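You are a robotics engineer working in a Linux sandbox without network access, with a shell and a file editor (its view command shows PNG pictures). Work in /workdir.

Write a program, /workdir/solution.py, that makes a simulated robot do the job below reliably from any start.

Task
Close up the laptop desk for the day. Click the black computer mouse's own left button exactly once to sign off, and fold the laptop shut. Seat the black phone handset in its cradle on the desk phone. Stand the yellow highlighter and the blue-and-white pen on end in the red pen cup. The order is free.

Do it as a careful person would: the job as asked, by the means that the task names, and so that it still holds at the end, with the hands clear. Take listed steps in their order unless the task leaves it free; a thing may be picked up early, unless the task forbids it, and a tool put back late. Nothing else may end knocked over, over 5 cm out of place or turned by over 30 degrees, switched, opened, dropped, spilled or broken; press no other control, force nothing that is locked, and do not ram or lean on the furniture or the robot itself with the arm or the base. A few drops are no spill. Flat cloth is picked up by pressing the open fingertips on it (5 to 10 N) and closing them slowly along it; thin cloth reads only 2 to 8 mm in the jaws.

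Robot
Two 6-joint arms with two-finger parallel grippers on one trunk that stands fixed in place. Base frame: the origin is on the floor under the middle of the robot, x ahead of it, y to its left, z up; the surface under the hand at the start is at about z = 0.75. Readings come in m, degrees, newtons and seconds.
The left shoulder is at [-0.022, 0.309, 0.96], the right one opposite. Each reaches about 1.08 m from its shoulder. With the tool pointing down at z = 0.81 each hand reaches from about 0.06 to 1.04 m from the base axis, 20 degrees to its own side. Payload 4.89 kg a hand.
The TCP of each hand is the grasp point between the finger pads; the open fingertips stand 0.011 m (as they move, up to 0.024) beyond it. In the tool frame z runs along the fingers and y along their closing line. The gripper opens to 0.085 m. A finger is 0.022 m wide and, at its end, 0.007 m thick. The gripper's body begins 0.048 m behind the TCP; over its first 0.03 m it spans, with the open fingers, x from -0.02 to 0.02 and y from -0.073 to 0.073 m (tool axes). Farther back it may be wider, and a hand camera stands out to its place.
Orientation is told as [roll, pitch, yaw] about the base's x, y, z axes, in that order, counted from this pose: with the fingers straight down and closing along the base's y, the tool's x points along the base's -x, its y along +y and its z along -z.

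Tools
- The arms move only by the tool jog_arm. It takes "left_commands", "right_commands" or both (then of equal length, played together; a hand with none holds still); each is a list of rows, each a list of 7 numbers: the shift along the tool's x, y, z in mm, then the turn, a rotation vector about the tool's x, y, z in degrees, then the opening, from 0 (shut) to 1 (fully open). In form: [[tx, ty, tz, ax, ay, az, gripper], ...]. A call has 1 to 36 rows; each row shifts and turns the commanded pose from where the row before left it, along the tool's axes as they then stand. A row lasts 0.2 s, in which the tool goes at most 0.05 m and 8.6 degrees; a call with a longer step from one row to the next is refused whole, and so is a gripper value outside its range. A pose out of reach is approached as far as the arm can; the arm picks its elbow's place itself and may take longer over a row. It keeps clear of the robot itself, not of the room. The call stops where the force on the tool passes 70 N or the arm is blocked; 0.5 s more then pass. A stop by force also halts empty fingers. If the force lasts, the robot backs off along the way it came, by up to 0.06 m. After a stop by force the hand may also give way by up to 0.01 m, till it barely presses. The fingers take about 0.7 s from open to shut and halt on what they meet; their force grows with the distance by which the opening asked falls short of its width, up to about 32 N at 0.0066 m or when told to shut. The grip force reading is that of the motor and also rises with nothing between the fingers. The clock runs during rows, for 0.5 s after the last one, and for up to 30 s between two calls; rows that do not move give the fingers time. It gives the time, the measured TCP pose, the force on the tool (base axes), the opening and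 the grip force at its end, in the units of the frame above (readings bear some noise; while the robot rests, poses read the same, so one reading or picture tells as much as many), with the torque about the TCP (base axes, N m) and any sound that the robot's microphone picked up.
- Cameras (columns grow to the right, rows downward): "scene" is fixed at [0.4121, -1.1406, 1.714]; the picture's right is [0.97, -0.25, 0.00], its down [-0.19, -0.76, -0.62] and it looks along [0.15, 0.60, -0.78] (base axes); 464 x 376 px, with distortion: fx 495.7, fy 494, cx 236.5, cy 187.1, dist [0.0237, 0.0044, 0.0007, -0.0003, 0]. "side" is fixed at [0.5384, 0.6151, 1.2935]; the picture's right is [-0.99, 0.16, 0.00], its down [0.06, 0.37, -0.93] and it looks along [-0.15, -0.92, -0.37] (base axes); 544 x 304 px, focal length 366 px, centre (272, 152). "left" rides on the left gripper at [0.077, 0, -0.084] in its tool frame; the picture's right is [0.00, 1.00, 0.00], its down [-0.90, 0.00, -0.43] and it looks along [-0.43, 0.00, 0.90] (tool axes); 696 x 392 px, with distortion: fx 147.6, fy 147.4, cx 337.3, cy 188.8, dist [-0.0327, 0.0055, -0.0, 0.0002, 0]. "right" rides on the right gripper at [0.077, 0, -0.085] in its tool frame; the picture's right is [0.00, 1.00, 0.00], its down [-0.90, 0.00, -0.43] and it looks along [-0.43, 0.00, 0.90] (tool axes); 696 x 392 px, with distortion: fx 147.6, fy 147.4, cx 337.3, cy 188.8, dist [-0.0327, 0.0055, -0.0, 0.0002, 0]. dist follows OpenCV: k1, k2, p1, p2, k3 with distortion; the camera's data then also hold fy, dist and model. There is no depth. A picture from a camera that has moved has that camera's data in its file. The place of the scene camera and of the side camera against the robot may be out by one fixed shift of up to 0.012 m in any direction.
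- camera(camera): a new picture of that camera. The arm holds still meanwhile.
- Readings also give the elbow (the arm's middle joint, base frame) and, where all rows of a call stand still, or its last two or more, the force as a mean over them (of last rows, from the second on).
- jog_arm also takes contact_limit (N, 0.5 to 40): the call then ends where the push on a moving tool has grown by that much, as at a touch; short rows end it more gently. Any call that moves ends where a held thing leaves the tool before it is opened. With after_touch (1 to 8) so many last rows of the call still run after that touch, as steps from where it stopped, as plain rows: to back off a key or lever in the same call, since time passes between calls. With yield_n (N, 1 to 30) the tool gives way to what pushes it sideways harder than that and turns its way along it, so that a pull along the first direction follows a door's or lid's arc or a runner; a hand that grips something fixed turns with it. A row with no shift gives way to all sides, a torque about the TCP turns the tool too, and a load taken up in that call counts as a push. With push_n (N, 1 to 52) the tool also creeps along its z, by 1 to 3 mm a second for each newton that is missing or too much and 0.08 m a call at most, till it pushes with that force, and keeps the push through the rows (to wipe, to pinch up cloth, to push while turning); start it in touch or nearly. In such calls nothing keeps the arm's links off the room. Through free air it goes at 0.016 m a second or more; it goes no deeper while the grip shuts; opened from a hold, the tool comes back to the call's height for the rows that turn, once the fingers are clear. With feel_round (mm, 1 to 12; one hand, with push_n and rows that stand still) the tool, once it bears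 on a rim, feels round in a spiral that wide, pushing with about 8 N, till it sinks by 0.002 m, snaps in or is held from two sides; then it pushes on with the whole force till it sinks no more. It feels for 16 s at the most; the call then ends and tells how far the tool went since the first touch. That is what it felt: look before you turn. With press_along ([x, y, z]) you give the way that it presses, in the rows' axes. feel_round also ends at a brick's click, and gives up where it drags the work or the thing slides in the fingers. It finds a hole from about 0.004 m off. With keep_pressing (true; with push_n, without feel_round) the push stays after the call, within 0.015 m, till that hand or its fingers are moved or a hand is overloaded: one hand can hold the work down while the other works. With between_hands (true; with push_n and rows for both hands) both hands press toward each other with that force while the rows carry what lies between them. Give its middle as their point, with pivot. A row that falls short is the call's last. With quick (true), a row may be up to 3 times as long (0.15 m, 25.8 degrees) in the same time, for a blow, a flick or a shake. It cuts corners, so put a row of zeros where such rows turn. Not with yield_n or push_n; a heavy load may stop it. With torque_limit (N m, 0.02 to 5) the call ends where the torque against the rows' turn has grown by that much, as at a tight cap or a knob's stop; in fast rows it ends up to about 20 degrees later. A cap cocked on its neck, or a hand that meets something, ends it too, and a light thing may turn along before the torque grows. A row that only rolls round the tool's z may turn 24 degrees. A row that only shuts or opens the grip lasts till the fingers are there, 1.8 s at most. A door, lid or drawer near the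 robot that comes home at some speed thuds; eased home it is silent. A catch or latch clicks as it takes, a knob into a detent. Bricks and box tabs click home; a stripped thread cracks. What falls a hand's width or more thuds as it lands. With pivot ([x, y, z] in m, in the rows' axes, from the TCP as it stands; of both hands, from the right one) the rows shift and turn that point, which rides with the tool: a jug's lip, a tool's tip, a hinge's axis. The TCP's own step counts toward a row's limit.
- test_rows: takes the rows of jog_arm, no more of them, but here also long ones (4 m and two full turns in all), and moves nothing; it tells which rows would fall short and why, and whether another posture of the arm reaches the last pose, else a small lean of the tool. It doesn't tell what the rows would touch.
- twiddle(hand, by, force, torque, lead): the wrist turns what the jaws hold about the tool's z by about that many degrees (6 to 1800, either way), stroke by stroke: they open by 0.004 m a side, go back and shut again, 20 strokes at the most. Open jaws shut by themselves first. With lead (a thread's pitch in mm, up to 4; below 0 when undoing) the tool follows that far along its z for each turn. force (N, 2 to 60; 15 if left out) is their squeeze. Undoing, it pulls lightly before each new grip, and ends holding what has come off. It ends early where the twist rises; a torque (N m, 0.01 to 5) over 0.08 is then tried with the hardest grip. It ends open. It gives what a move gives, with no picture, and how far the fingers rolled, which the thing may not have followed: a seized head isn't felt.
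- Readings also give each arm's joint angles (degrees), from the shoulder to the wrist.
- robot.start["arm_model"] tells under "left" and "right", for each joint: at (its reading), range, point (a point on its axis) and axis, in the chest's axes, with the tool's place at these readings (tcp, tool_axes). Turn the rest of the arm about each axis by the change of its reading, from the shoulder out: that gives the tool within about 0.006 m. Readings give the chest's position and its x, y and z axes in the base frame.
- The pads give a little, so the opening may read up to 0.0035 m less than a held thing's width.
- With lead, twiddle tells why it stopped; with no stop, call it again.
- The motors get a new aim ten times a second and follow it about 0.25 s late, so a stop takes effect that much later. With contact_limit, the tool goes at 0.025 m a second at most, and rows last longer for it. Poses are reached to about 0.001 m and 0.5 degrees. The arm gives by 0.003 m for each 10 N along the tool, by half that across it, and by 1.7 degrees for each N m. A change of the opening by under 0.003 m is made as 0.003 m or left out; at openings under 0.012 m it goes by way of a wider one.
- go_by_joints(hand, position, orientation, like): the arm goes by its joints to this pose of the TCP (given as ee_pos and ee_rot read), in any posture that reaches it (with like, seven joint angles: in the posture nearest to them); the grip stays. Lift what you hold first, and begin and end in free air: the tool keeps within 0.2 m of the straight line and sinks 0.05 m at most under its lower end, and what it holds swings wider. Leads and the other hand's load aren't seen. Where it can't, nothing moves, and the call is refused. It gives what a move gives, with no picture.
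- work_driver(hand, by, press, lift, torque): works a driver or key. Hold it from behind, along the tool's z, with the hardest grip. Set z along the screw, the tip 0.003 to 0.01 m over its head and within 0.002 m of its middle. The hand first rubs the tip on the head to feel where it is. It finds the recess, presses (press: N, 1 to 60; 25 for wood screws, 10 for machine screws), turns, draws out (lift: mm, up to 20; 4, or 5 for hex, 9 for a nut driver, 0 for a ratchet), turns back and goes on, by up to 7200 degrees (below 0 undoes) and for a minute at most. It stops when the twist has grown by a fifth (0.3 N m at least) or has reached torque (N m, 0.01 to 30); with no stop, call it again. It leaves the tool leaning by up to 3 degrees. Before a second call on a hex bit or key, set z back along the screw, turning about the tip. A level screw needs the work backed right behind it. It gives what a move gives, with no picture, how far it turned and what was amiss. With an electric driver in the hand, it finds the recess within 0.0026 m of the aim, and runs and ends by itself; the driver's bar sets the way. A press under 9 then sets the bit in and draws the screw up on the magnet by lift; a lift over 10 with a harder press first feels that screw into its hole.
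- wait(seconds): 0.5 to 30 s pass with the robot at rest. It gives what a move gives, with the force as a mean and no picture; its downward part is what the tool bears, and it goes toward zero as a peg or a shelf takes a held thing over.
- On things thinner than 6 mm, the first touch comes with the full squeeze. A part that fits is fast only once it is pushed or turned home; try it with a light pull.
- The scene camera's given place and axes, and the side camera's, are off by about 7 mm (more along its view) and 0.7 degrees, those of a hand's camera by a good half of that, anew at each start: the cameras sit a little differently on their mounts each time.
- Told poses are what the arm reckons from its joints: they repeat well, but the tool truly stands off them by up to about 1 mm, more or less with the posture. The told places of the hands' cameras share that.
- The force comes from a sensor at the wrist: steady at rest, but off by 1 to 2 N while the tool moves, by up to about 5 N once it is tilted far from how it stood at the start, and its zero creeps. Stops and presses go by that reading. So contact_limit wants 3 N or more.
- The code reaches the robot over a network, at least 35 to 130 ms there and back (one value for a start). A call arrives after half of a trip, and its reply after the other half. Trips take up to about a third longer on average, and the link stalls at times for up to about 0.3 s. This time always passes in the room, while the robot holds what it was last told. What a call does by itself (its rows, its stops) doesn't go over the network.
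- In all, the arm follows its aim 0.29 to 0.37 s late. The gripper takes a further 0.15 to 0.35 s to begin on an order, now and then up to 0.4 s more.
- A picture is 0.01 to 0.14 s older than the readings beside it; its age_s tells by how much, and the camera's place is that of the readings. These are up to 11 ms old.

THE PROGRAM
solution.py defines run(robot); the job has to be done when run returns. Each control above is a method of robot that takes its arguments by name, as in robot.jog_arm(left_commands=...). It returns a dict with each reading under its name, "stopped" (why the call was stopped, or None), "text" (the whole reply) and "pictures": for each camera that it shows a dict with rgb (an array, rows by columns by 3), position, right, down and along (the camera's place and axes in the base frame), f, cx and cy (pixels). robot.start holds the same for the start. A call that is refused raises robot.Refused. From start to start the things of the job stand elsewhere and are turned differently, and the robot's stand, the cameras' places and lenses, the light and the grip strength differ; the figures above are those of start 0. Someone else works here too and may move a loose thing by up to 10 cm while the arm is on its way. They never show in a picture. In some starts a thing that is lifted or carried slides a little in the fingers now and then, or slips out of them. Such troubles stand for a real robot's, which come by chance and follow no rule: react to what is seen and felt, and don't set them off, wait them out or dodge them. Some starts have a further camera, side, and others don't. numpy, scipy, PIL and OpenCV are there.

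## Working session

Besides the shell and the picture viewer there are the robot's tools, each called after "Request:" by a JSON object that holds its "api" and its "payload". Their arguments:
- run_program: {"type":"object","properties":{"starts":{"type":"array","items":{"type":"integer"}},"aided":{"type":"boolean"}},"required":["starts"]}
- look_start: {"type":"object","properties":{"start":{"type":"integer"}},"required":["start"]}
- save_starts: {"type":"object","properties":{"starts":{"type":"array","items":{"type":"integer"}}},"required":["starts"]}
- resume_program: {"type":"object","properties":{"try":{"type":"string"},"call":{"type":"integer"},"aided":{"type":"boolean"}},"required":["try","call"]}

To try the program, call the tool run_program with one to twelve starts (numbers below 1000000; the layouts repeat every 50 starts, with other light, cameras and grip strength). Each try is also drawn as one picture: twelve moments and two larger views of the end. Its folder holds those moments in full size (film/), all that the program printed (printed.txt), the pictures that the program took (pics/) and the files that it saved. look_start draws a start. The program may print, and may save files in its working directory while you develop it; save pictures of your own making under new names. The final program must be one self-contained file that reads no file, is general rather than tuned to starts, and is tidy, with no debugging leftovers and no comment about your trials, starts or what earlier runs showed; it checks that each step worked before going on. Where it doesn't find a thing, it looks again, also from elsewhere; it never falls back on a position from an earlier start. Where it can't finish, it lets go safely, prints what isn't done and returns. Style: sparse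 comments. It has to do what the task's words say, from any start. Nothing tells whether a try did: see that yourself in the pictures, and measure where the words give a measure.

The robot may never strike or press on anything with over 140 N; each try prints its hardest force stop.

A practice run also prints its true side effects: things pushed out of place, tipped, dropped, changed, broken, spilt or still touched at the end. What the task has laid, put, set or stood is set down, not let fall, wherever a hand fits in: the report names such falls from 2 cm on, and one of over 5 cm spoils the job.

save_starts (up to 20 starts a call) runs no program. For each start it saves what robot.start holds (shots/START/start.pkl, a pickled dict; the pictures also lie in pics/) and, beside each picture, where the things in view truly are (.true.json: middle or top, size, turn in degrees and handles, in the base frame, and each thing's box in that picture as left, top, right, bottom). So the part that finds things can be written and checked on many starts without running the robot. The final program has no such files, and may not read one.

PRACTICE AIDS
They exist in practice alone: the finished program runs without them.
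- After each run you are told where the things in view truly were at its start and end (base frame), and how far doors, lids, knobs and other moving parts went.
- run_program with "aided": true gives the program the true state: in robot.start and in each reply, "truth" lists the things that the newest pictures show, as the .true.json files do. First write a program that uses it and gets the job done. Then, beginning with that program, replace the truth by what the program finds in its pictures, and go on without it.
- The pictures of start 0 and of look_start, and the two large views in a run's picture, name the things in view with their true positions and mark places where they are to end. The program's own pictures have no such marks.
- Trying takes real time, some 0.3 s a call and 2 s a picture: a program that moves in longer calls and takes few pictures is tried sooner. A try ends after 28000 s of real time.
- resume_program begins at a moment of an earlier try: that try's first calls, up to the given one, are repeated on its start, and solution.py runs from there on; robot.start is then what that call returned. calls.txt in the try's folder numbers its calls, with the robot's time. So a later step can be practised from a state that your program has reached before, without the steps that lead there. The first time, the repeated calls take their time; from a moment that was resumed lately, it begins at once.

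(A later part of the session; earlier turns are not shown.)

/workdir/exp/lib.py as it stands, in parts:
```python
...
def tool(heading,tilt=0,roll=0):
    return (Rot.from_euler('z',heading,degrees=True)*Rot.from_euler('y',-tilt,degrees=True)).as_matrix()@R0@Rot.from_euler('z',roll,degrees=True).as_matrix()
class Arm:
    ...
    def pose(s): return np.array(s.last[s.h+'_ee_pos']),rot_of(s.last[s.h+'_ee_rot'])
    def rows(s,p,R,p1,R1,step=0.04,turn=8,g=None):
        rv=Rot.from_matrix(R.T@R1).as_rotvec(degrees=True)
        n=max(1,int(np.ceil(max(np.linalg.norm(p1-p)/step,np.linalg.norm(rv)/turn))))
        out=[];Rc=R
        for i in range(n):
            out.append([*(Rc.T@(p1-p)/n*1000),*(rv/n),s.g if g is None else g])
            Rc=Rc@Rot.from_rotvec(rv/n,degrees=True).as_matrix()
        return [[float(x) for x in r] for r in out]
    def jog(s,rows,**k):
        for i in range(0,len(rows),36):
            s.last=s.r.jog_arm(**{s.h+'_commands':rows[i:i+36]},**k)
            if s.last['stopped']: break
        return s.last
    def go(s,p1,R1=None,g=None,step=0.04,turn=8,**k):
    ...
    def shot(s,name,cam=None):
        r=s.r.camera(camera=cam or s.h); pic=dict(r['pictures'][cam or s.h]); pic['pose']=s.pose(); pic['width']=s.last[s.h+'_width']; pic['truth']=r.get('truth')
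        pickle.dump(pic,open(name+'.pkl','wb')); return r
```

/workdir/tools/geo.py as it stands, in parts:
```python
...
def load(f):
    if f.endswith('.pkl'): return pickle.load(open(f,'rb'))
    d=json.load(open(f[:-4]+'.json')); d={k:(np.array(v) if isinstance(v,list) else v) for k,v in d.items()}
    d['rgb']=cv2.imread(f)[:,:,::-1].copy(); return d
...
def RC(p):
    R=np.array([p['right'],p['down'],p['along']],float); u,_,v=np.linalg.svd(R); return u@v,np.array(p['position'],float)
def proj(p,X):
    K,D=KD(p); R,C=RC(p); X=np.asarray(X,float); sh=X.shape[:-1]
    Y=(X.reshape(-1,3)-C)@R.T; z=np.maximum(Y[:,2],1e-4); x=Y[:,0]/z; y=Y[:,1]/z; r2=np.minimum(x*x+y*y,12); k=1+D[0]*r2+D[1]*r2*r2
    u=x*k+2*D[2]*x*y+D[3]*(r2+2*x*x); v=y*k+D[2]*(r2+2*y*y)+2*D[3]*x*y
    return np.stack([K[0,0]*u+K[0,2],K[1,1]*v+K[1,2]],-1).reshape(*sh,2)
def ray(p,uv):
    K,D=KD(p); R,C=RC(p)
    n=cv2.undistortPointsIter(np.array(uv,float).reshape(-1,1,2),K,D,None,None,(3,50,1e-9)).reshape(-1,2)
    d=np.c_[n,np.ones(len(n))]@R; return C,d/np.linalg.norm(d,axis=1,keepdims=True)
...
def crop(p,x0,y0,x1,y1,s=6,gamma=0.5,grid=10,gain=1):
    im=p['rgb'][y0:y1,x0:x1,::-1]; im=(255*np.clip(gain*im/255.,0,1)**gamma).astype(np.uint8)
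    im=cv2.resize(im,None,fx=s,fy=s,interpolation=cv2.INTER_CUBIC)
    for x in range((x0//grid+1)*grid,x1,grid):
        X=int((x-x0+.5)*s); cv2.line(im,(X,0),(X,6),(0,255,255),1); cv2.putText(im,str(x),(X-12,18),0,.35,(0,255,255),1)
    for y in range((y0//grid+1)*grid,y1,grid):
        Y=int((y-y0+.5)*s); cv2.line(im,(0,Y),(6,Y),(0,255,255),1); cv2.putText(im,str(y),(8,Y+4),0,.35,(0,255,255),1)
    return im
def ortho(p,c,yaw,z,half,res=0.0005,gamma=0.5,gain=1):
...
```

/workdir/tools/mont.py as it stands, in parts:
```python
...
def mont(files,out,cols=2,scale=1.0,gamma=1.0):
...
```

View /workdir/v/a.png

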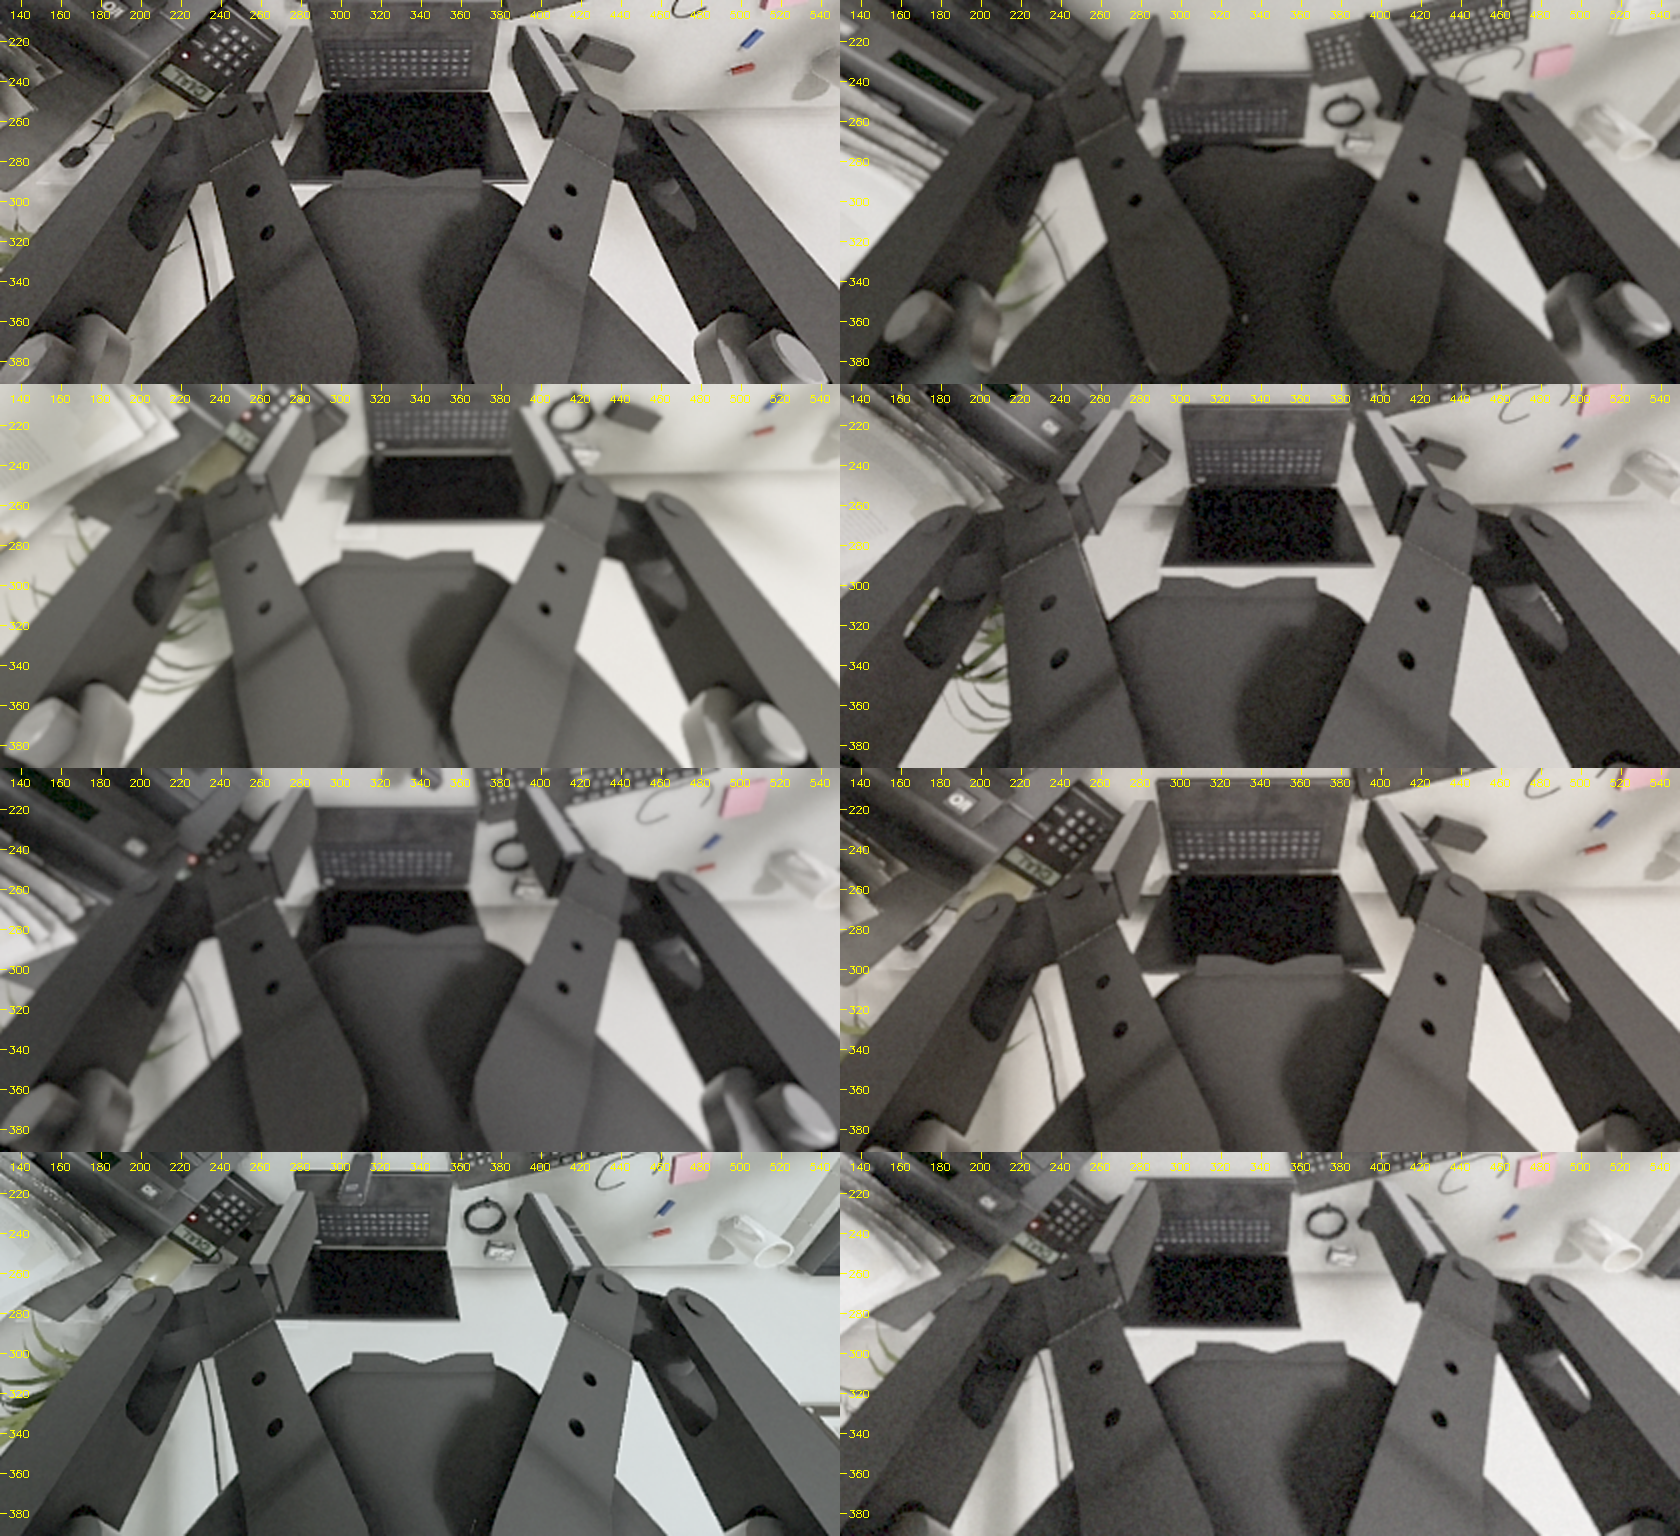

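```bash
cd /workdir; cat > exp/e2.py <<'E'
def run(robot):
    a=Arm(robot,'right'); b=Arm(robot,'left')
    b.go([0.45,-0.22,1.12],tool(-90,60)); a.last=b.last
    a.go([0.45,-0.47,1.0],tool(0)); b.shot('g0')
    a.go([0.45,-0.47,1.0],tool(-90),g=0.3); b.shot('g1')
    b.go([0.45,0.35,1.15],tool(0))
    a.go([0.40,-0.36,0.83],tool(0),g=1); a.shot('hl0')
    a.go([0.40,-0.36,0.95],tool(0))
    a.go([0.42,-0.06,0.95],tool(0))
    a.go([0.42,-0.06,0.82],tool(0)); a.shot('pen0')
    a.go([0.42,-0.06,0.95],tool(0))
    a.go([0.36,-0.17,0.92],tool(0)); a.shot('cup0')
    a.go([0.45,-0.45,0.95],tool(-90,20)); a.shot('c0')
    a.go([0.585,-0.58,0.92],tool(-115,30)); a.shot('h1')
    a.go([0.66,-0.62,0.94],tool(-150,20)); a.shot('h2')
    a.go([0.55,-0.55,1.05],tool(-90,30)); a.shot('c1')
    a.go([0.45,-0.62,1.05],tool(-50,30)); a.shot('c2')
    a.go([0.50,-0.66,0.92],tool(-10,30)); a.shot('h3')
    # mouse
    R=tool(30,0); c=np.array([0.407,-0.577,0.786]); tip=np.array([0.011,0,0.0245])
    a.go([0.42,-0.6,0.92],R,g=0)
    a.go(c+[0,0,0.012]-R@tip,R); a.shot('mk')
    for i in range(9):
        r=a.jog([[0,0,2,0,0,0,0],[0,0,0,0,0,0,0],[0,0,0,0,0,0,0]])
        print(r['right_ee_pos'],r['right_ft_force'],[ (t['name'],t['now']) for t in r['truth'] if 'mouse' in t['name'] and 'now' in t],[l for l in r['text'].split('\n') if not l.startswith(('left','right','chest','time','truth'))])
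        if r['right_ft_force'][2]>8: break
    a.go(c+[0,0,0.1],R)
    # lid
    R=tool(0,15); H=np.array([0.893,-0.47,0.774])
    def P(th,rad,n): th=np.radians(th); return H+rad*np.array([-np.cos(th),0,np.sin(th)])+n*np.array([np.sin(th),0,np.cos(th)])-R@tip
    a.go([0.6,-0.47,1.02],R)
    a.go(P(75,0.24,0.02),R); a.go(P(75,0.195,0.02),R); a.shot('l1'); a.shot('l1s','side')
    for th in [75,72,68,60,50,40,30,20,12,6,3,1,0,-1]:
        r=a.go(P(th,0.195,0.006),R,step=0.008)
        print(th,[ (t['name'],t['now'],t['pivot']) for t in r['truth'] if 'laptop lid' in t['name']],[l for l in r['text'].split('\n') if not l.startswith(('left','right','chest','time','truth'))])
        if r['right_ft_force'][2]>25: break
    a.go(P(0,0.195,0.2),R,g=1); a.shot('l2')
    a.go([0.72,-0.70,1.0],tool(-90,20)); a.shot('c3')
    a.go([0.80,-0.78,0.97],tool(-50,30)); a.shot('c4')
    a.go([0.7,-0.6,0.97],tool(-30,70)); a.shot('c5')
E
cat exp/lib.py exp/e2.py > solution.py
```

```text
(no output)
```

Request:
{"api": "run_program", "payload": {"starts": [0], "aided": true}}

```text
start 0: the program ran to its end; ended at 85 s after 66 calls; force stops 0; side effects: none; picture: runs/004_start0/film.png
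truly, at the start (base frame, m): computer mouse left key middle [0.407, -0.578, 0.784], slid to -0.0 (shut 0.0, open 0.002); phone handset middle [0.585, -0.681, 0.825], turned -25.0 degrees; phone cradle top [0.839, -0.854, 0.762], turned -140.0 degrees; laptop lid middle [0.866, -0.56, 0.879], turned to 75.0 degrees (shut 0.0, open 125.0); highlighter middle [0.363, -0.369, 0.758], turned 178.0 degrees; pen cup middle [0.282, -0.17, 0.803], turned 121.0 degrees; pen middle [0.36, -0.06, 0.755], turned 180.0 degrees; laser copier power key middle [0.556, -0.825, 0.988], slid to -0.0 (shut 0.0, open 0.003); task lamp head middle [0.712, -0.675, 1.356], turned to -0.0 degrees (shut -30.0, open 40.0); computer mouse right key middle [0.418, -0.597, 0.784], slid to -0.0 (shut 0.0, open 0.002); computer mouse middle [0.39, -0.6, 0.771], turned -60.0 degrees; keyboard alt key middle [0.486, -0.044, 0.767], slid to -0.0 (shut 0.0, open 0.003); keyboard z key middle [0.505, -0.037, 0.768], slid to -0.0 (shut 0.0, open 0.003); keyboard x key middle [0.511, -0.055, 0.768], slid to -0.0 (shut 0.0, open 0.003); keyboard ctrl key middle [0.476, -0.012, 0.767], slid to -0.0 (shut 0.0, open 0.003); keyboard c key middle [0.517, -0.073, 0.768], slid to -0.0 (shut 0.0, open 0.003)
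truly, at the end (base frame, m): computer mouse left key middle [0.407, -0.578, 0.784], slid to -0.0 (shut 0.0, open 0.002); phone handset middle [0.585, -0.681, 0.825], turned -25.0 degrees; phone cradle top [0.839, -0.854, 0.762], turned -140.0 degrees; laptop lid middle [0.784, -0.56, 0.775], turned to -0.0 degrees (shut 0.0, open 125.0); highlighter middle [0.363, -0.369, 0.758], turned 178.0 degrees; pen cup middle [0.282, -0.17, 0.803], turned 121.0 degrees; pen middle [0.36, -0.06, 0.755], turned 180.0 degrees; laptop middle [0.784, -0.56, 0.759], turned -90.0 degrees; laser copier power key middle [0.556, -0.825, 0.988], slid to -0.0 (shut 0.0, open 0.003); desk phone star key middle [0.758, -0.836, 0.789], slid to -0.0 (shut 0.0, open 0.003); desk phone zero key middle [0.742, -0.85, 0.789], slid to -0.0 (shut 0.0, open 0.003); keyboard pad star key middle [0.629, -0.372, 0.769], slid to -0.0 (shut 0.0, open 0.003); keyboard pad slash key middle [0.649, -0.366, 0.77], slid to -0.0 (shut 0.0, open 0.003); desk phone seven key middle [0.772, -0.852, 0.797], slid to -0.0 (shut 0.0, open 0.003); keyboard pad minus key middle [0.61, -0.378, 0.768], slid to -0.0 (shut 0.0, open 0.003); keyboard pad plus key middle [0.59, -0.384, 0.767], slid to -0.0 (shut 0.0, open 0.003)
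truly, parts that move: computer mouse left key slides from 0 (shut) to 2 (open) mm: -0 at the start, -0 to 0.4 on the way, -0 at the end; laptop lid turns from 0 (shut) to 125 (open) degrees: 75 at the start, -0 to 75 on the way, -0 at the end; laser copier power key slides from 0 (shut) to 3 (open) mm: -0 at the start, -0 to -0 on the way, -0 at the end; task lamp head turns from -30 (shut) to 40 (open) degrees: -0 at the start, -0 to -0 on the way, -0 at the end; computer mouse right key slides from 0 (shut) to 2 (open) mm: -0 at the start, -0 to -0 on the way, -0 at the end; keyboard alt key slides from 0 (shut) to 3 (open) mm: -0 at the start, -0 to -0 on the way, -0 at the end; keyboard z key slides from 0 (shut) to 3 (open) mm: -0 at the start, -0 to -0 on the way, -0 at the end; keyboard x key slides from 0 (shut) to 3 (open) mm: -0 at the start, -0 to -0 on the way, -0 at the end
518 -0.47    0.9305] err [-1.   0.3  0.6] [-0.1 -0.1 -0.3] F [7.0, -0.1, 2.1] w 0.0 q [-16.8, 25.6, 0.0, 95.5, 135.4, 85.8, -15.9] t 65.6 None
40 [('laptop lid', 40.3, [0.892, -0.575, 0.774])] []
go right [ 0.7314 -0.47    0.9032] err [-0.6  0.5  1. ] [ 0.1 -0.3  0.2] F [4.1, 0.0, 4.1] w 0.0 q [-17.3, 25.4, 0.0, 100.5, 140.0, 85.6, -17.0] t 67.3 None
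30 [('laptop lid', 30.4, [0.892, -0.575, 0.774])] []
go right [ 0.7161 -0.47    0.8728] err [-0.7  0.2  0.4] [ 0.2  0.1 -0.3] F [2.8, 0.0, 5.1] w 0.0 q [-17.9, 26.3, 0.0, 105.1, 145.6, 85.2, -17.1] t 69.0 None
20 [('laptop lid', 20.3, [0.892, -0.575, 0.774])] []
go right [ 0.7078 -0.47    0.8469] err [-0.4  0.2 -0. ] [-0.  -0.4  0.2] F [-0.5, 1.3, 5.8] w 0.0 q [-18.0, 28.0, 0.0, 107.2, 149.1, 85.5, -17.7] t 70.5 None
12 [('laptop lid', 12.3, [0.892, -0.575, 0.774])] []
go right [ 0.704  -0.47    0.8269] err [-0.7  0.   0. ] [-0.1 -0.1 -0.2] F [-1.6, 2.9, 5.8] w 0.0 q [-18.2, 29.7, 0.0, 108.6, 152.5, 85.4, -17.5] t 71.8 None
6 [('laptop lid', 6.3, [0.892, -0.575, 0.774])] []
go right [ 0.7029 -0.47    0.8167] err [-0.4  0.   0.4] [-0.  -0.2 -0.1] F [-2.9, 0.8, 6.0] w 0.0 q [-18.2, 30.7, 0.0, 109.0, 153.8, 85.5, -17.5] t 73.0 None
3 [('laptop lid', 3.3, [0.892, -0.575, 0.774])] []
go right [ 0.7024 -0.47    0.8099] err [ 0.2  0.1 -0.2] [-0.1  0.2  0.4] F [-4.0, 1.1, 5.8] w 0.0 q [-18.3, 31.5, 0.0, 109.4, 155.4, 85.3, -18.1] t 73.9 None
1 [('laptop lid', 1.2, [0.892, -0.575, 0.774])] []
go right [ 0.7023 -0.47    0.8065] err [ 0.1 -0.5 -0. ] [ 0.2  0.4 -0.2] F [-2.0, 0.8, 5.8] w 0.0 q [-18.4, 31.8, 0.0, 109.6, 156.0, 85.0, -17.6] t 74.8 None
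0 [('laptop lid', 0.3, [0.892, -0.575, 0.774])] []
go right [ 0.7022 -0.47    0.8031] err [ 0.3 -0.1  2.3] [-0.2 -0.1 -0.1] F [-2.1, 1.5, 12.2] w 0.0 q [-18.2, 32.0, 0.0, 109.3, 155.5, 85.6, -17.5] t 75.7 None
-1 [('laptop lid', -0.0, [0.892, -0.575, 0.774])] []
go right [ 0.7023 -0.47    1.0005] err [ 0.5 -0.6 -5.3] [ 0.3  0.  -0. ] F [-0.6, 0.2, -1.3] w 0.0848 q [-18.4, 15.6, 0.0, 99.3, 129.1, 85.0, -17.8] t 78.1 None
go right [ 0.72 -0.7   1.  ] err [ 0.4 -0.1  0.2] [-0.1  0.2  0.3] F [-0.9, 0.3, -0.4] w 0.0848 q [-27.8, 28.8, 0.0, 79.2, 117.7, 107.8, 60.5] t 81.3 None
go right [ 0.8  -0.78  0.97] err [ 0.1  0.2 -0.6] [-0.   0.1 -0.2] F [-1.4, 0.1, -1.3] w 0.0848 q [-32.8, 37.5, 0.0, 77.6, 144.1, 98.5, 15.2] t 83.3 None
go right [ 0.7  -0.6   0.97] err [-0.6 -0.4  1.6] [-0.2  0.  -0.2] F [-4.1, -1.0, -2.8] w 0.0848 q [-25.9, 32.8, 0.0, 122.7, 225.4, 94.1, 1.6] t 85.2 None
```

```bash
cd /workdir; sed -n 1,48p runs/004_start0/printed.txt | cut -c1-175
```

```text
go left [ 0.45 -0.22  1.12] err [-0.2  0.8  0. ] [0.1 0.1 0.2] F [0.3, 0.3, -0.4] w 0.0851 q [34.4, 20.5, 0.0, 98.1, 163.2, 44.5, -35.8] t 3.6 None
go right [ 0.45 -0.47  1.  ] err [0.1 0.1 0.3] [-0.1  0.2 -0.1] F [-0.6, -0.1, -0.1] w 0.0851 q [-27.2, -13.7, 0.0, 123.2, 109.7, 90.0, -27.1] t 5.1 None
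go right [ 0.45 -0.47  1.  ] err [0.3 0.3 0.5] [-0.3 -0.3  0.1] F [0.0, 0.1, 0.1] w 0.0255 q [-27.2, -13.4, 0.0, 122.8, 109.1, 89.9, 62.7] t 8.3 None
go left [0.45 0.35 1.15] err [ 2.  -0.5  0.6] [-0.2  0.1 -0.2] F [-0.1, -0.4, -0.5] w 0.0851 q [-9.6, -15.9, 0.0, 102.5, 86.6, 89.8, -9.8] t 12.0 None
go right [ 0.4  -0.36  0.83] err [ 0.1 -0.7 -0.4] [-0.1  0.1 -0. ] F [-0.2, -0.2, 0.1] w 0.0851 q [-12.9, -2.4, 0.0, 145.4, 143.1, 90.1, -12.9] t 15.2 None
go right [ 0.4  -0.36  0.95] err [-0.5  0.1 -0.3] [-0.2  0.1 -0.1] F [-0.2, 0.2, -0.2] w 0.0851 q [-12.7, -18.5, 0.0, 134.4, 116.0, 90.2, -12.7] t 16.7 None
go right [ 0.42 -0.06  0.95] err [-1.2  0.2  0.2] [-0.3 -0.1 -0.1] F [-0.3, 0.1, -0.4] w 0.0851 q [29.9, 6.6, 0.0, 112.4, 118.7, 90.2, 30.0] t 19.0 None
go right [ 0.42 -0.06  0.82] err [1.  0.7 0.6] [ 0.3 -0.   0.4] F [-0.1, -0.1, 0.3] w 0.0851 q [29.6, 19.0, 0.0, 120.9, 140.0, 89.7, 29.2] t 20.6 None
go right [ 0.42 -0.06  0.95] err [-1.2 -0.3  0.8] [ 0.4  0.1 -0.1] F [-0.5, 0.1, -0.1] w 0.0851 q [29.6, 6.2, 0.0, 112.8, 119.3, 89.7, 29.7] t 22.1 None
go right [ 0.36 -0.17  0.92] err [ 0.4 -0.1  0.3] [ 0.   0.  -0.1] F [-0.2, 0.2, -0.7] w 0.0851 q [19.7, -7.9, 0.0, 131.8, 123.9, 90.0, 19.8] t 23.6 None
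go right [ 0.45 -0.45  0.95] err [-0.3  0.2  1.1] [-0.3  0.   0.1] F [-0.7, -0.3, -0.8] w 0.0851 q [-12.2, -8.1, 0.0, 130.4, 126.3, 109.6, 77.1] t 26.9 None
go right [ 0.585 -0.58   0.92 ] err [-0.2 -0.2  0.6] [-0.1  0.2 -0.1] F [-1.3, 0.0, 0.6] w 0.0851 q [-18.4, 19.5, 0.0, 105.4, 120.9, 119.9, 97.8] t 28.6 None
go right [ 0.66 -0.62  0.94] err [ 0.6 -0.2  0.7] [ 0.  -0.1  0.1] F [-0.5, -0.3, 0.6] w 0.0851 q [-24.5, 30.0, 0.0, 80.7, 98.9, 106.1, 127.1] t 30.4 None
go right [ 0.55 -0.55  1.05] err [-0.9  0.6 -1.3] [ 0.   0.5 -0.3] F [-1.6, 0.1, -0.7] w 0.0851 q [-16.7, 1.0, 0.0, 110.6, 121.2, 119.1, 71.0] t 32.8 None
go right [ 0.45 -0.62  1.05] err [0.5 0.4 0.3] [ 0.3 -0.2 -0.1] F [-2.0, 0.0, -1.5] w 0.0851 q [-43.0, -20.3, 0.0, 132.5, 141.8, 93.2, 6.1] t 34.8 None
go right [ 0.5  -0.66  0.92] err [-0.2 -1.  -0.4] [0.1 0.1 0.3] F [-1.6, 0.0, -1.4] w 0.0851 q [-54.7, 1.7, 0.0, 136.8, 160.8, 69.3, -40.8] t 36.5 None
go right [ 0.42 -0.6   0.92] err [0.2 0.3 0.8] [0.1 0.1 0. ] F [-0.1, 0.1, 0.3] w 0.0 q [-46.0, -6.0, 0.0, 130.1, 124.0, 89.9, -76.0] t 38.8 None
go right [ 0.4165 -0.5715  0.8225] err [-0.4  0.5 -0.1] [ 0.3 -0.1 -0.1] F [-0.3, -0.3, 0.1] w 0.0 q [-43.2, 4.8, 0.0, 139.5, 144.1, 90.0, -73.2] t 40.1 None
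[0.4163, -0.5712, 0.8203] [-0.2, 0.3, 0.0] [('computer mouse left key', -0.0), ('computer mouse right key', -0.0)] []
[0.416, -0.5711, 0.8185] [-0.3, -0.2, 0.2] [('computer mouse left key', -0.0), ('computer mouse right key', -0.0)] []
[0.4162, -0.571, 0.8163] [-0.3, -0.2, 0.7] [('computer mouse left key', -0.0), ('computer mouse right key', -0.0)] []
[0.4161, -0.5711, 0.8144] [-0.1, -0.2, 0.1] [('computer mouse left key', -0.0), ('computer mouse right key', -0.0)] []
[0.4161, -0.571, 0.8121] [0.0, -0.1, 0.1] [('computer mouse left key', -0.0), ('computer mouse right key', -0.0)] []
[0.4162, -0.5712, 0.8104] [-0.1, 0.0, 0.6] [('computer mouse left key', -0.0), ('computer mouse right key', -0.0)] []
[0.4162, -0.5712, 0.81] [-1.0, 0.4, 5.4] [('computer mouse left key', 0.0003), ('computer mouse right key', -0.0)] []
[0.4161, -0.571, 0.8099] [-1.2, 1.6, 11.2] [('computer mouse left key', 0.0004), ('computer mouse right key', -0.0)] []
go right [ 0.407 -0.577  0.886] err [-0.5 -0.6 -4.3] [-0.1  0.2 -0.2] F [-0.1, 0.1, -0.4] w 0.0 q [-45.2, -5.2, 0.0, 136.7, 131.7, 89.8, -75.0] t 51.8 None
go right [ 0.6  -0.47  1.02] err [0.4 1.  0.2] [ 0.  -0.2  0.1] F [-0.6, -0.5, -1.0] w 0.0 q [-22.1, 0.6, 0.0, 112.6, 127.0, 84.4, -21.5] t 53.9 None
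go right [ 0.8545 -0.47    1.0375] err [-0.1 -0.1  0.3] [ 0.2 -0.2  0.2] F [-0.6, 0.1, -1.1] w 0.0 q [-14.5, 34.1, 0.0, 65.4, 113.8, 86.2, -14.2] t 56.0 None
go right [ 0.8661 -0.47    0.994 ] err [-0.2  0.2  0.3] [-0.1  0.4 -0.3] F [-0.7, 0.0, -1.2] w 0.0 q [-14.2, 36.8, 0.0, 67.7, 119.5, 86.4, -13.4] t 57.2 None
go right [ 0.8526 -0.47    0.9904] err [ 0.4 -1.1  0.5] [ 0.1 -0.   0.1] F [-0.5, 0.3, -1.0] w 0.0 q [-14.6, 35.4, 0.0, 70.5, 120.4, 86.1, -14.3] t 58.4 None
75 [('laptop lid', 75.0, [0.893, -0.575, 0.774])] []
go right [ 0.8427 -0.47    0.9878] err [ 1.8 -0.1  0.7] [-0.   0.5  0.2] F [6.8, -1.6, 1.6] w 0.0 q [-14.7, 34.0, 0.0, 73.2, 122.3, 86.1, -14.4] t 59.5 None
72 [('laptop lid', 73.0, [0.892, -0.575, 0.774])] []
go right [ 0.8298 -0.47    0.9836] err [ 0.8 -0.3  0.2] [-0.1  0.1 -0.3] F [7.3, -2.7, 1.1] w 0.0 q [-14.9, 32.5, 0.0, 76.2, 123.4, 86.2, -14.1] t 60.6 None
68 [('laptop lid', 68.6, [0.892, -0.575, 0.774])] []
go right [ 0.805  -0.47    0.9724] err [-0.2 -0.1  0.3] [-0.   0.2  0.2] F [7.6, -2.1, -0.1] w 0.0 q [-15.5, 29.6, 0.0, 82.6, 126.9, 86.0, -15.2] t 62.1 None
60 [('laptop lid', 60.4, [0.892, -0.575, 0.774])] []
go right [ 0.7765 -0.47    0.9537] err [-0.3  0.3  0.8] [-0.  -0.2  0.2] F [6.8, -2.6, 1.2] w 0.0 q [-16.1, 27.2, 0.0, 89.1, 130.5, 86.0, -15.8] t 63.9 None
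50 [('laptop lid', 50.4, [0.892, -0.575, 0.774])] []
go right [ 0.7518 -0.47    0.9305] err [-1.   0.3  0.6] [-0.1 -0.1 -0.3] F [7.0, -0.1, 2.1] w 0.0 q [-16.8, 25.6, 0.0, 95.5, 135.4, 85.8, -15.9] t 65.6 None
40 [('laptop lid', 40.3, [0.892, -0.575, 0.774])] []
go right [ 0.7314 -0.47    0.9032] err [-0.6  0.5  1. ] [ 0.1 -0.3  0.2] F [4.1, 0.0, 4.1] w 0.0 q [-17.3, 25.4, 0.0, 100.5, 140.0, 85.6, -17.0] t 67.3 None
30 [('laptop lid', 30.4, [0.892, -0.575, 0.774])] []
go right [ 0.7161 -0.47    0.8728] err [-0.7  0.2  0.4] [ 0.2  0.1 -0.3] F [2.8, 0.0, 5.1] w 0.0 q [-17.9, 26.3, 0.0, 105.1, 145.6, 85.2, -17.1] t 69.0 None
20 [('laptop lid', 20.3, [0.892, -0.575, 0.774])] []
go right [ 0.7078 -0.47    0.8469] err [-0.4  0.2 -0. ] [-0.  -0.4  0.2] F [-0.5, 1.3, 5.8] w 0.0 q [-18.0, 28.0, 0.0, 107.2, 149.1, 85.5, -17.7] t 70.5 None
12 [('laptop lid', 12.3, [0.892, -0.575, 0.774])] []
```

```bash
cd /workdir; cat > v/t.py <<'E'
import sys; sys.path.insert(0,'tools')
from geo import *; from mont import mont
R='runs/004_start0/'
L=lambda n: load(R+n+'.pkl')
mont([crop(L('g0'),230,20,450,300,2,0.5,grid=20),crop(L('g1'),230,20,450,300,2,0.5,grid=20),crop(L('hl0'),230,20,450,300,2,0.7,grid=20),crop(L('pen0'),230,20,450,300,2,1,grid=20),crop(L('h1'),230,20,450,300,2,0.5,grid=20),crop(L('h2'),230,20,450,300,2,0.5,grid=20),crop(L('h3'),230,20,450,300,2,0.5,grid=20),crop(L('cup0'),230,20,450,300,2,0.7,grid=20)],'v/a.png',4)
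E
python3 v/t.py
```

```text
(no output)
```

View /workdir/v/a.png

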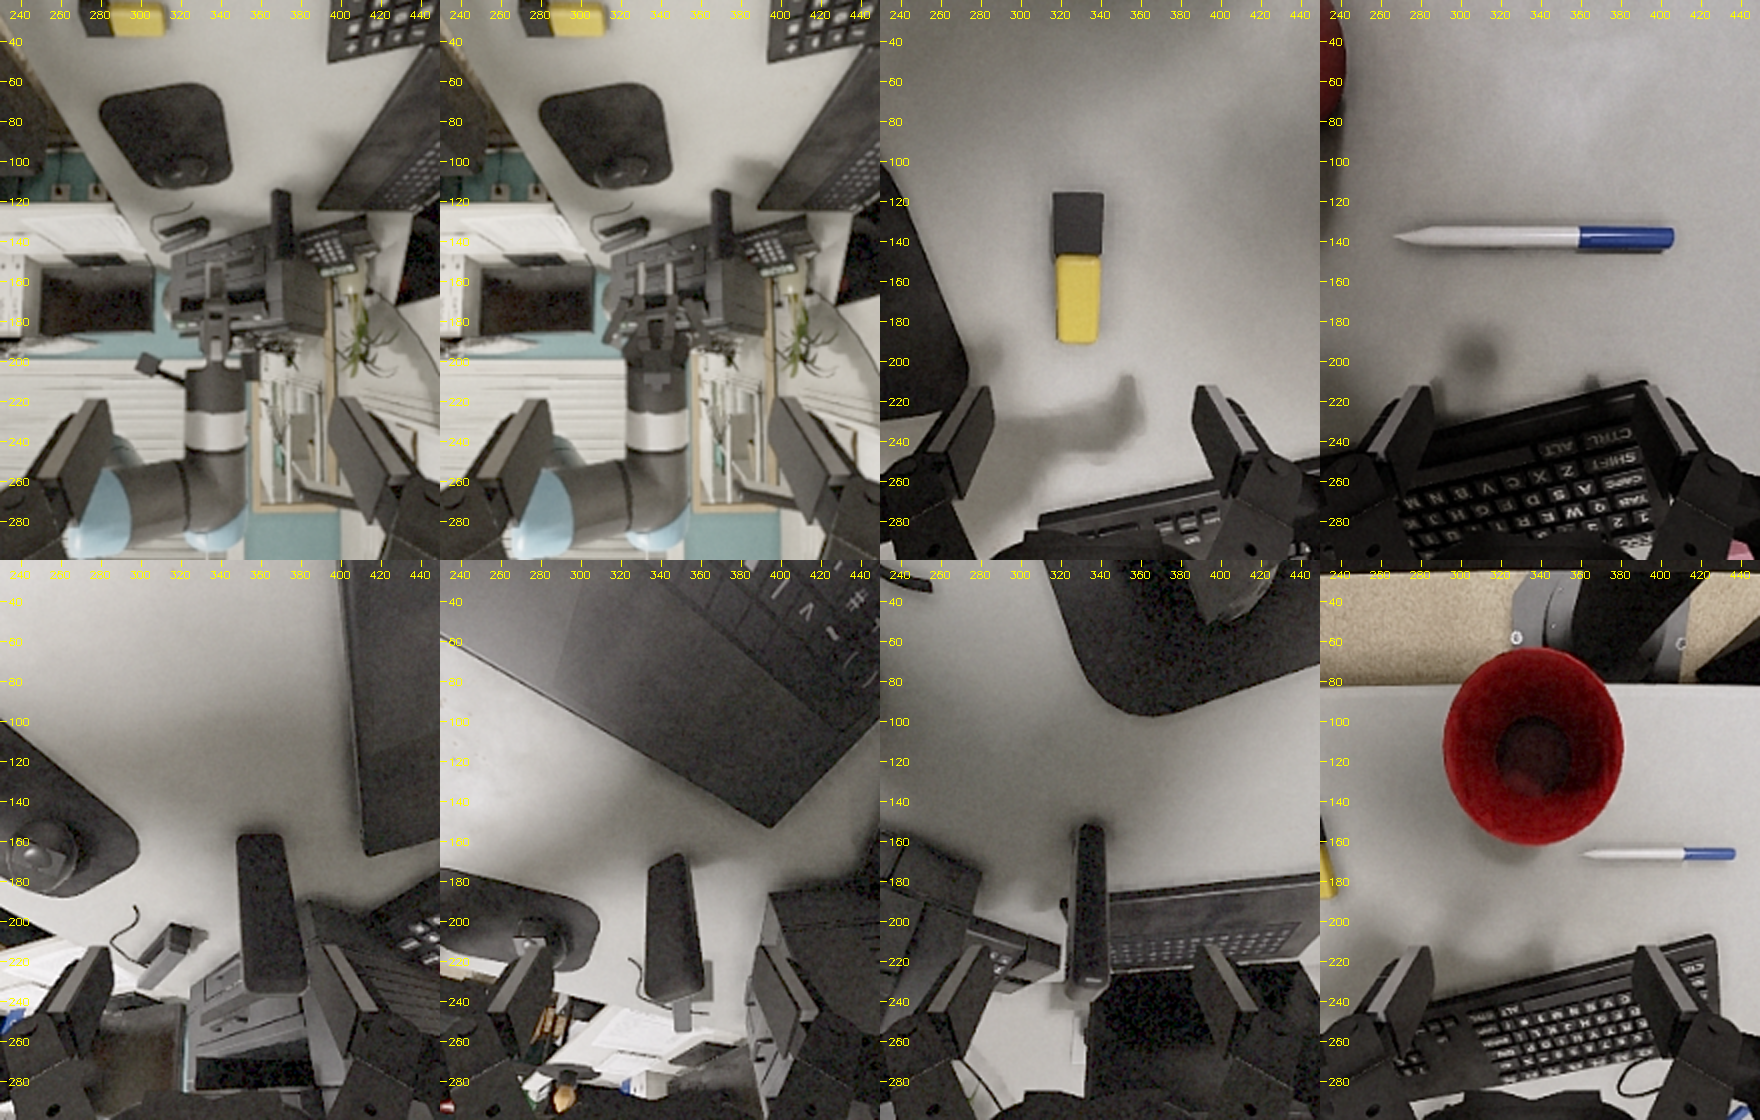

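```bash
cd /workdir; cat > tools/ba.py <<'E'
import sys; sys.path.insert(0,'tools')
from geo import *
from scipy.optimize import least_squares
from scipy.spatial.transform import Rotation as Rot
GRIP=np.array([(60,392),(190,235),(225,232),(260,195),(300,195),(292,270),(385,270),(372,195),(415,195),(455,232),(490,235),(620,392)],np.int32)
def fixed(p,d):
    R,C=RC(p); q=dict(p); q['position']=C+d[:3]@R; R2=Rot.from_rotvec(d[3:]).as_matrix().T@R
    q['right'],q['down'],q['along']=R2; return q
def flat(p,z=0.765,res=0.002):
    X,Y=np.meshgrid(np.arange(0.15,1.05,res),np.arange(-0.95,0.25,res),indexing='ij'); P=np.stack([X,Y,X*0+z],-1)
    uv=proj(p,P).astype(np.float32); g=np.log(p['rgb'].astype(np.float32).mean(2)+12)
    m=np.ones(g.shape,np.uint8); cv2.fillPoly(m,[GRIP],0)
    R,C=RC(p); d=P-C; ok=(cv2.remap(m,uv[...,0],uv[...,1],cv2.INTER_NEAREST)>0)&(d@R[2]>0.02)&(np.hypot(d[...,0],d[...,1])<1.5*(C[2]-z))
    im=cv2.remap(cv2.GaussianBlur(g,(0,0),0.6),uv[...,0],uv[...,1],cv2.INTER_CUBIC,borderMode=cv2.BORDER_REPLICATE)
    im=im-cv2.GaussianBlur(im,(0,0),6)
    return np.clip(128+110*im,0,255).astype(np.uint8),cv2.erode(ok.astype(np.uint8),np.ones((17,17))),uv
def pairs(pics):
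    F=[flat(p) for p in pics]; out=[]
    for i in range(len(pics)):
        for j in range(i+1,len(pics)):
            m=F[i][1]&F[j][1]
            a=cv2.goodFeaturesToTrack(F[i][0],120,0.08,6,mask=m,blockSize=7)
            if a is None: continue
            k=dict(winSize=(15,15),maxLevel=2)
            b,s,_=cv2.calcOpticalFlowPyrLK(F[i][0],F[j][0],a,None,**k); c,s2,_=cv2.calcOpticalFlowPyrLK(F[j][0],F[i][0],b,None,**k)
            ok=(s[:,0]>0)&(s2[:,0]>0)&(np.linalg.norm(a-c,axis=2)[:,0]<0.3)&(np.linalg.norm(a-b,axis=2)[:,0]<10)
            for n in np.nonzero(ok)[0]:
                A=cv2.getRectSubPix(F[i][0],(13,13),tuple(a[n,0])); B=cv2.getRectSubPix(F[j][0],(13,13),tuple(b[n,0]))
                if np.corrcoef(A.ravel(),B.ravel())[0,1]<0.85: continue
                w=lambda t:np.array([0.15+t[1]*.002,-0.95+t[0]*.002,0.765])
                out.append((i,j,w(a[n,0]),w(b[n,0])))
    return out
def solve(pics,M):
    Rs=np.array([RC(p)[0] for p in pics]);Cs=np.array([RC(p)[1] for p in pics])
    I=np.array([m[0] for m in M]);J=np.array([m[1] for m in M])
    def loc(k,X): d=np.einsum('nij,nj->ni',Rs[k],X-Cs[k]); return d/np.linalg.norm(d,axis=1,keepdims=True)
    a=loc(I,np.array([m[2] for m in M]));b=loc(J,np.array([m[3] for m in M]))
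    def res(d):
        Q=Rot.from_rotvec(d[3:]*0.01).as_matrix(); C=Cs+np.einsum('j,nji->ni',d[:3]*0.001,Rs)
        u=np.einsum('nj,nji->ni',a@Q.T,Rs[I]);v=np.einsum('nj,nji->ni',b@Q.T,Rs[J]);t=C[J]-C[I]
        e=(np.cross(u,v)*t).sum(1)/np.sqrt((np.cross(t,u)**2).sum(1)+(np.cross(t,v)**2).sum(1))
        return np.r_[e*147/0.2,d[:3]/4,d[3:]/0.7]
    x=least_squares(res,np.zeros(6),loss='soft_l1',f_scale=3).x; s=least_squares(res,x,loss='cauchy')
    return s.x*np.r_[[.001]*3,[.01]*3],np.median(abs(res(s.x)))*.2,len(M)
if __name__=='__main__':
    np.set_printoptions(precision=2,suppress=True)
    A=[load(f'runs/003_start0/{n}.pkl') for n in 'm0 m1 m3 h0 p0 p1 p2 l0'.split()]
    B=[load(f'runs/004_start0/{n}.pkl') for n in 'hl0 pen0 cup0 c0 h1 h2 c1 c2 h3'.split()]+[load('runs/004_start0/pics/000_right.png')]
    for P in(A,B,A+B):
        d,e,n=solve(P,pairs(P)); print(d[:3]*1000,np.degrees(d[3:]),e,n)
    np.save('v/d0.npy',d)
E
time python3 tools/ba.py
```

```text
[ 0.69  0.04 -5.35] [-0.16  0.06 -0.01] 0.07963867418465223 204
[ 1.03  0.07 -5.31] [-0.22  0.17  0.15] 0.06757366443784653 185
[ 0.12  0.06 -4.56] [-0.11  0.19  0.09] 0.10704588383549114 825
real	0m3.167s
user	0m4.461s
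sys	0m0.641s
```

```bash
cd /workdir; cat > v/t.py <<'E'
import sys; sys.path.insert(0,'tools')
from geo import *; from mont import mont; from ba import fixed
np.set_printoptions(precision=4,suppress=True)
d=np.array([.0007,0,-.0053,*np.radians([-.18,.1,.05])])
L=lambda r,n: fixed(load(f'runs/00{r}_start0/{n}.pkl'),d)
m1,m3,m0,m2=[L(3,n) for n in('m1','m3','m0','m2')]
a=np.radians(30);A=np.array([[np.cos(a),np.sin(a),0],[-np.sin(a),np.cos(a),0],[0,0,1]]);c=np.array([.39,-.6,0])
n=np.array([.24,.14,.96]);k=np.array([.407,-.577,.786])
def onkey(p,uv):
    C,r=ray(p,uv); X=C+r[0]*((k-C)@n)/(r[0]@n); return A@(X-c)
for uv in[(323.5,180.5),(358.7,180.5),(357.3,198),(324,198)]: print(onkey(m1,uv))
for uv in[(311,186.5),(331.7,201),(331.5,209.5),(311,212.5)]: print(onkey(m3,uv))
ims=[]
for p in(m1,m3,m0,L(4,'hl0'),L(4,'c0'),L(4,'h1')):
    im=ortho(p,c,30,0.7715,0.08,0.0004,0.7,3)
    im2=im.copy(); cv2.ellipse(im2,(200,200),(76,132),0,0,360,(0,255,0),1); ims.append(im2)
mont(ims,'v/a.png',3)
g0=load('runs/004_start0/g0.pkl')
for nm,uv in[('cam',(297,203)),('cam',(303,195)),('cam',(309,199)),('cam',(304,209)),('box',(358,196)),('box',(358,208)),('box',(351,196)),('body',(323,204)),('body',(351,204)),('ring',(322,226)),('ring',(353,245)),('tip',(337,151))]:
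    C,r=ray(g0,uv); X=C+r[0]*(-0.47-C[1])/r[0,1]; print(nm,(X-[.45,-.47,1.0])*[-1,1,-1])
E
python3 v/t.py
```

```text
[ 0.0127 -0.02    0.79  ]
[0.0126 0.0179 0.7899]
[0.0382 0.0189 0.7825]
[ 0.0382 -0.021   0.7826]
[0.0151 0.0208 0.7892]
[ 0.0405 -0.0044  0.7819]
[ 0.04   -0.0182  0.782 ]
[ 0.0124 -0.0179  0.79  ]
cam [ 0.0976  0.     -0.1033]
cam [ 0.0833  0.     -0.0836]
cam [ 0.0683  0.     -0.0934]
cam [ 0.0801  0.     -0.1178]
box [-0.0518  0.     -0.0854]
box [-0.0516  0.     -0.1147]
box [-0.0346  0.     -0.0855]
body [ 0.0339  0.     -0.1054]
body [-0.0345  0.     -0.1051]
ring [ 0.0357  0.     -0.1585]
ring [-0.0393  0.     -0.2034]
tip [0.0003 0.     0.0276]
```

View /workdir/v/a.png

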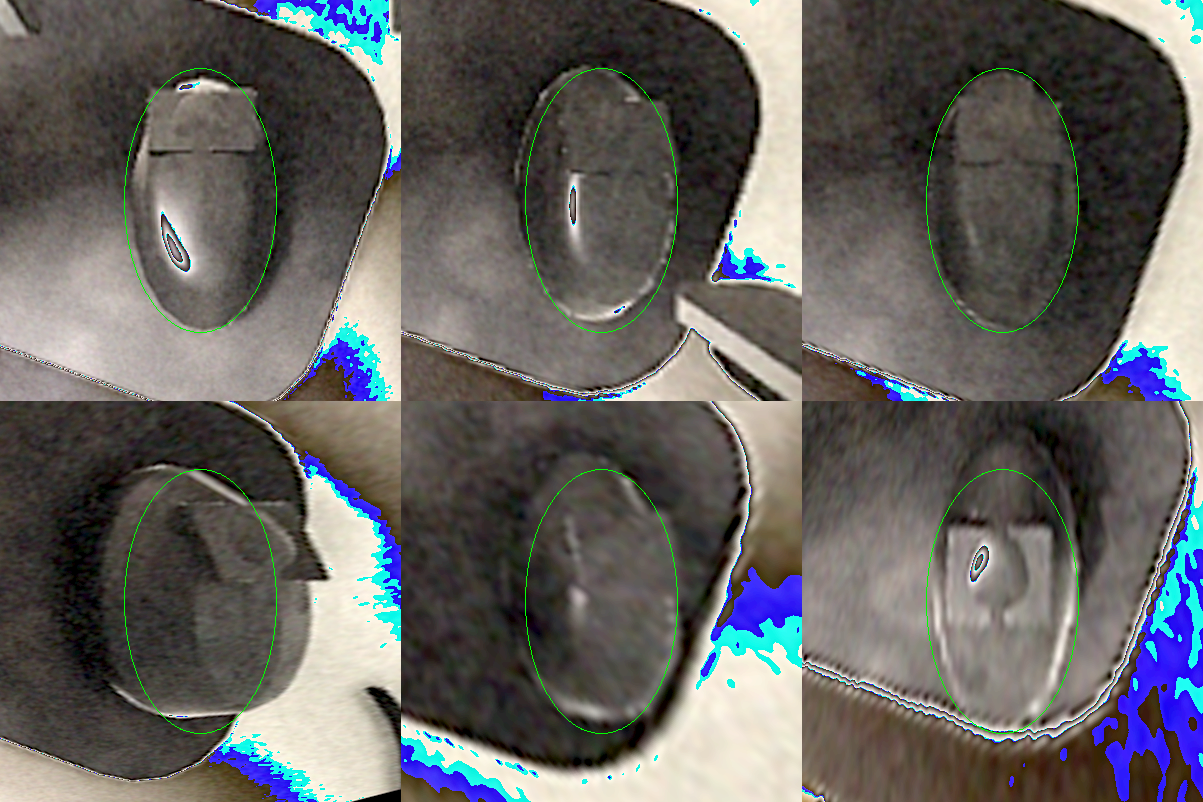

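```bash
cd /workdir; sed -i 's/np.clip(gain\*im\/255.,0,1)/np.clip(im\/255.*gain,0,1)/g' tools/geo.py; cat > exp/e3.py <<'E'
def run(robot):
    a=Arm(robot,'right')
    R=tool(30,0); c=np.array([.39,-.6,0]); e=np.array([np.cos(np.pi/6),np.sin(np.pi/6),0]); f=np.array([-e[1],e[0],0]); Z=np.array([0,0,1.])
    tip=np.array([0.011,-0.007,0.0245])
    a.go([0.42,-0.59,0.88],R,g=0); a.shot('mk')
    for u,v in [(.033,.015),(.033,.011),(.026,.015),(.036,.011),(.026,.011),(.019,.015),(.036,.018),(.030,.007),(.036,.005),(.026,.019)]:
        z=0.786-(u-.026)*.29
        for k in range(2): a.jog(a.rows(*a.pose(),c+u*e+v*f+(z+0.003)*Z-R@tip,R))
        out=[]
        for i in range(9):
            r=a.jog([[0,0,1,0,0,0,0],[0,0,0,0,0,0,0],[0,0,0,0,0,0,0]])
            P=a.pose()[0]+a.pose()[1]@tip-c
            T={t['name']:t for t in r['truth']}
            out.append('%.1f:%.1fN:%.1f/%.1f%s'%((P[2]-z)*1000,r['right_ft_force'][2],T['computer mouse left key']['now']*1000,T['computer mouse right key']['now']*1000,''.join(l for l in r['text'].split('\n') if not l.startswith(('left','right','chest','time','truth')))))
            if r['right_ft_force'][2]>8: break
        print(u,v,round(P@e,4),round(P@f,4),' '.join(out[1:]),T['computer mouse left key']['centre'])
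        a.jog([[0,0,-10,0,0,0,0]])
    a.jog([[0,0,-40,0,0,0,0]])
E
cat exp/lib.py exp/e3.py > solution.py
```

```text
(no output)
```

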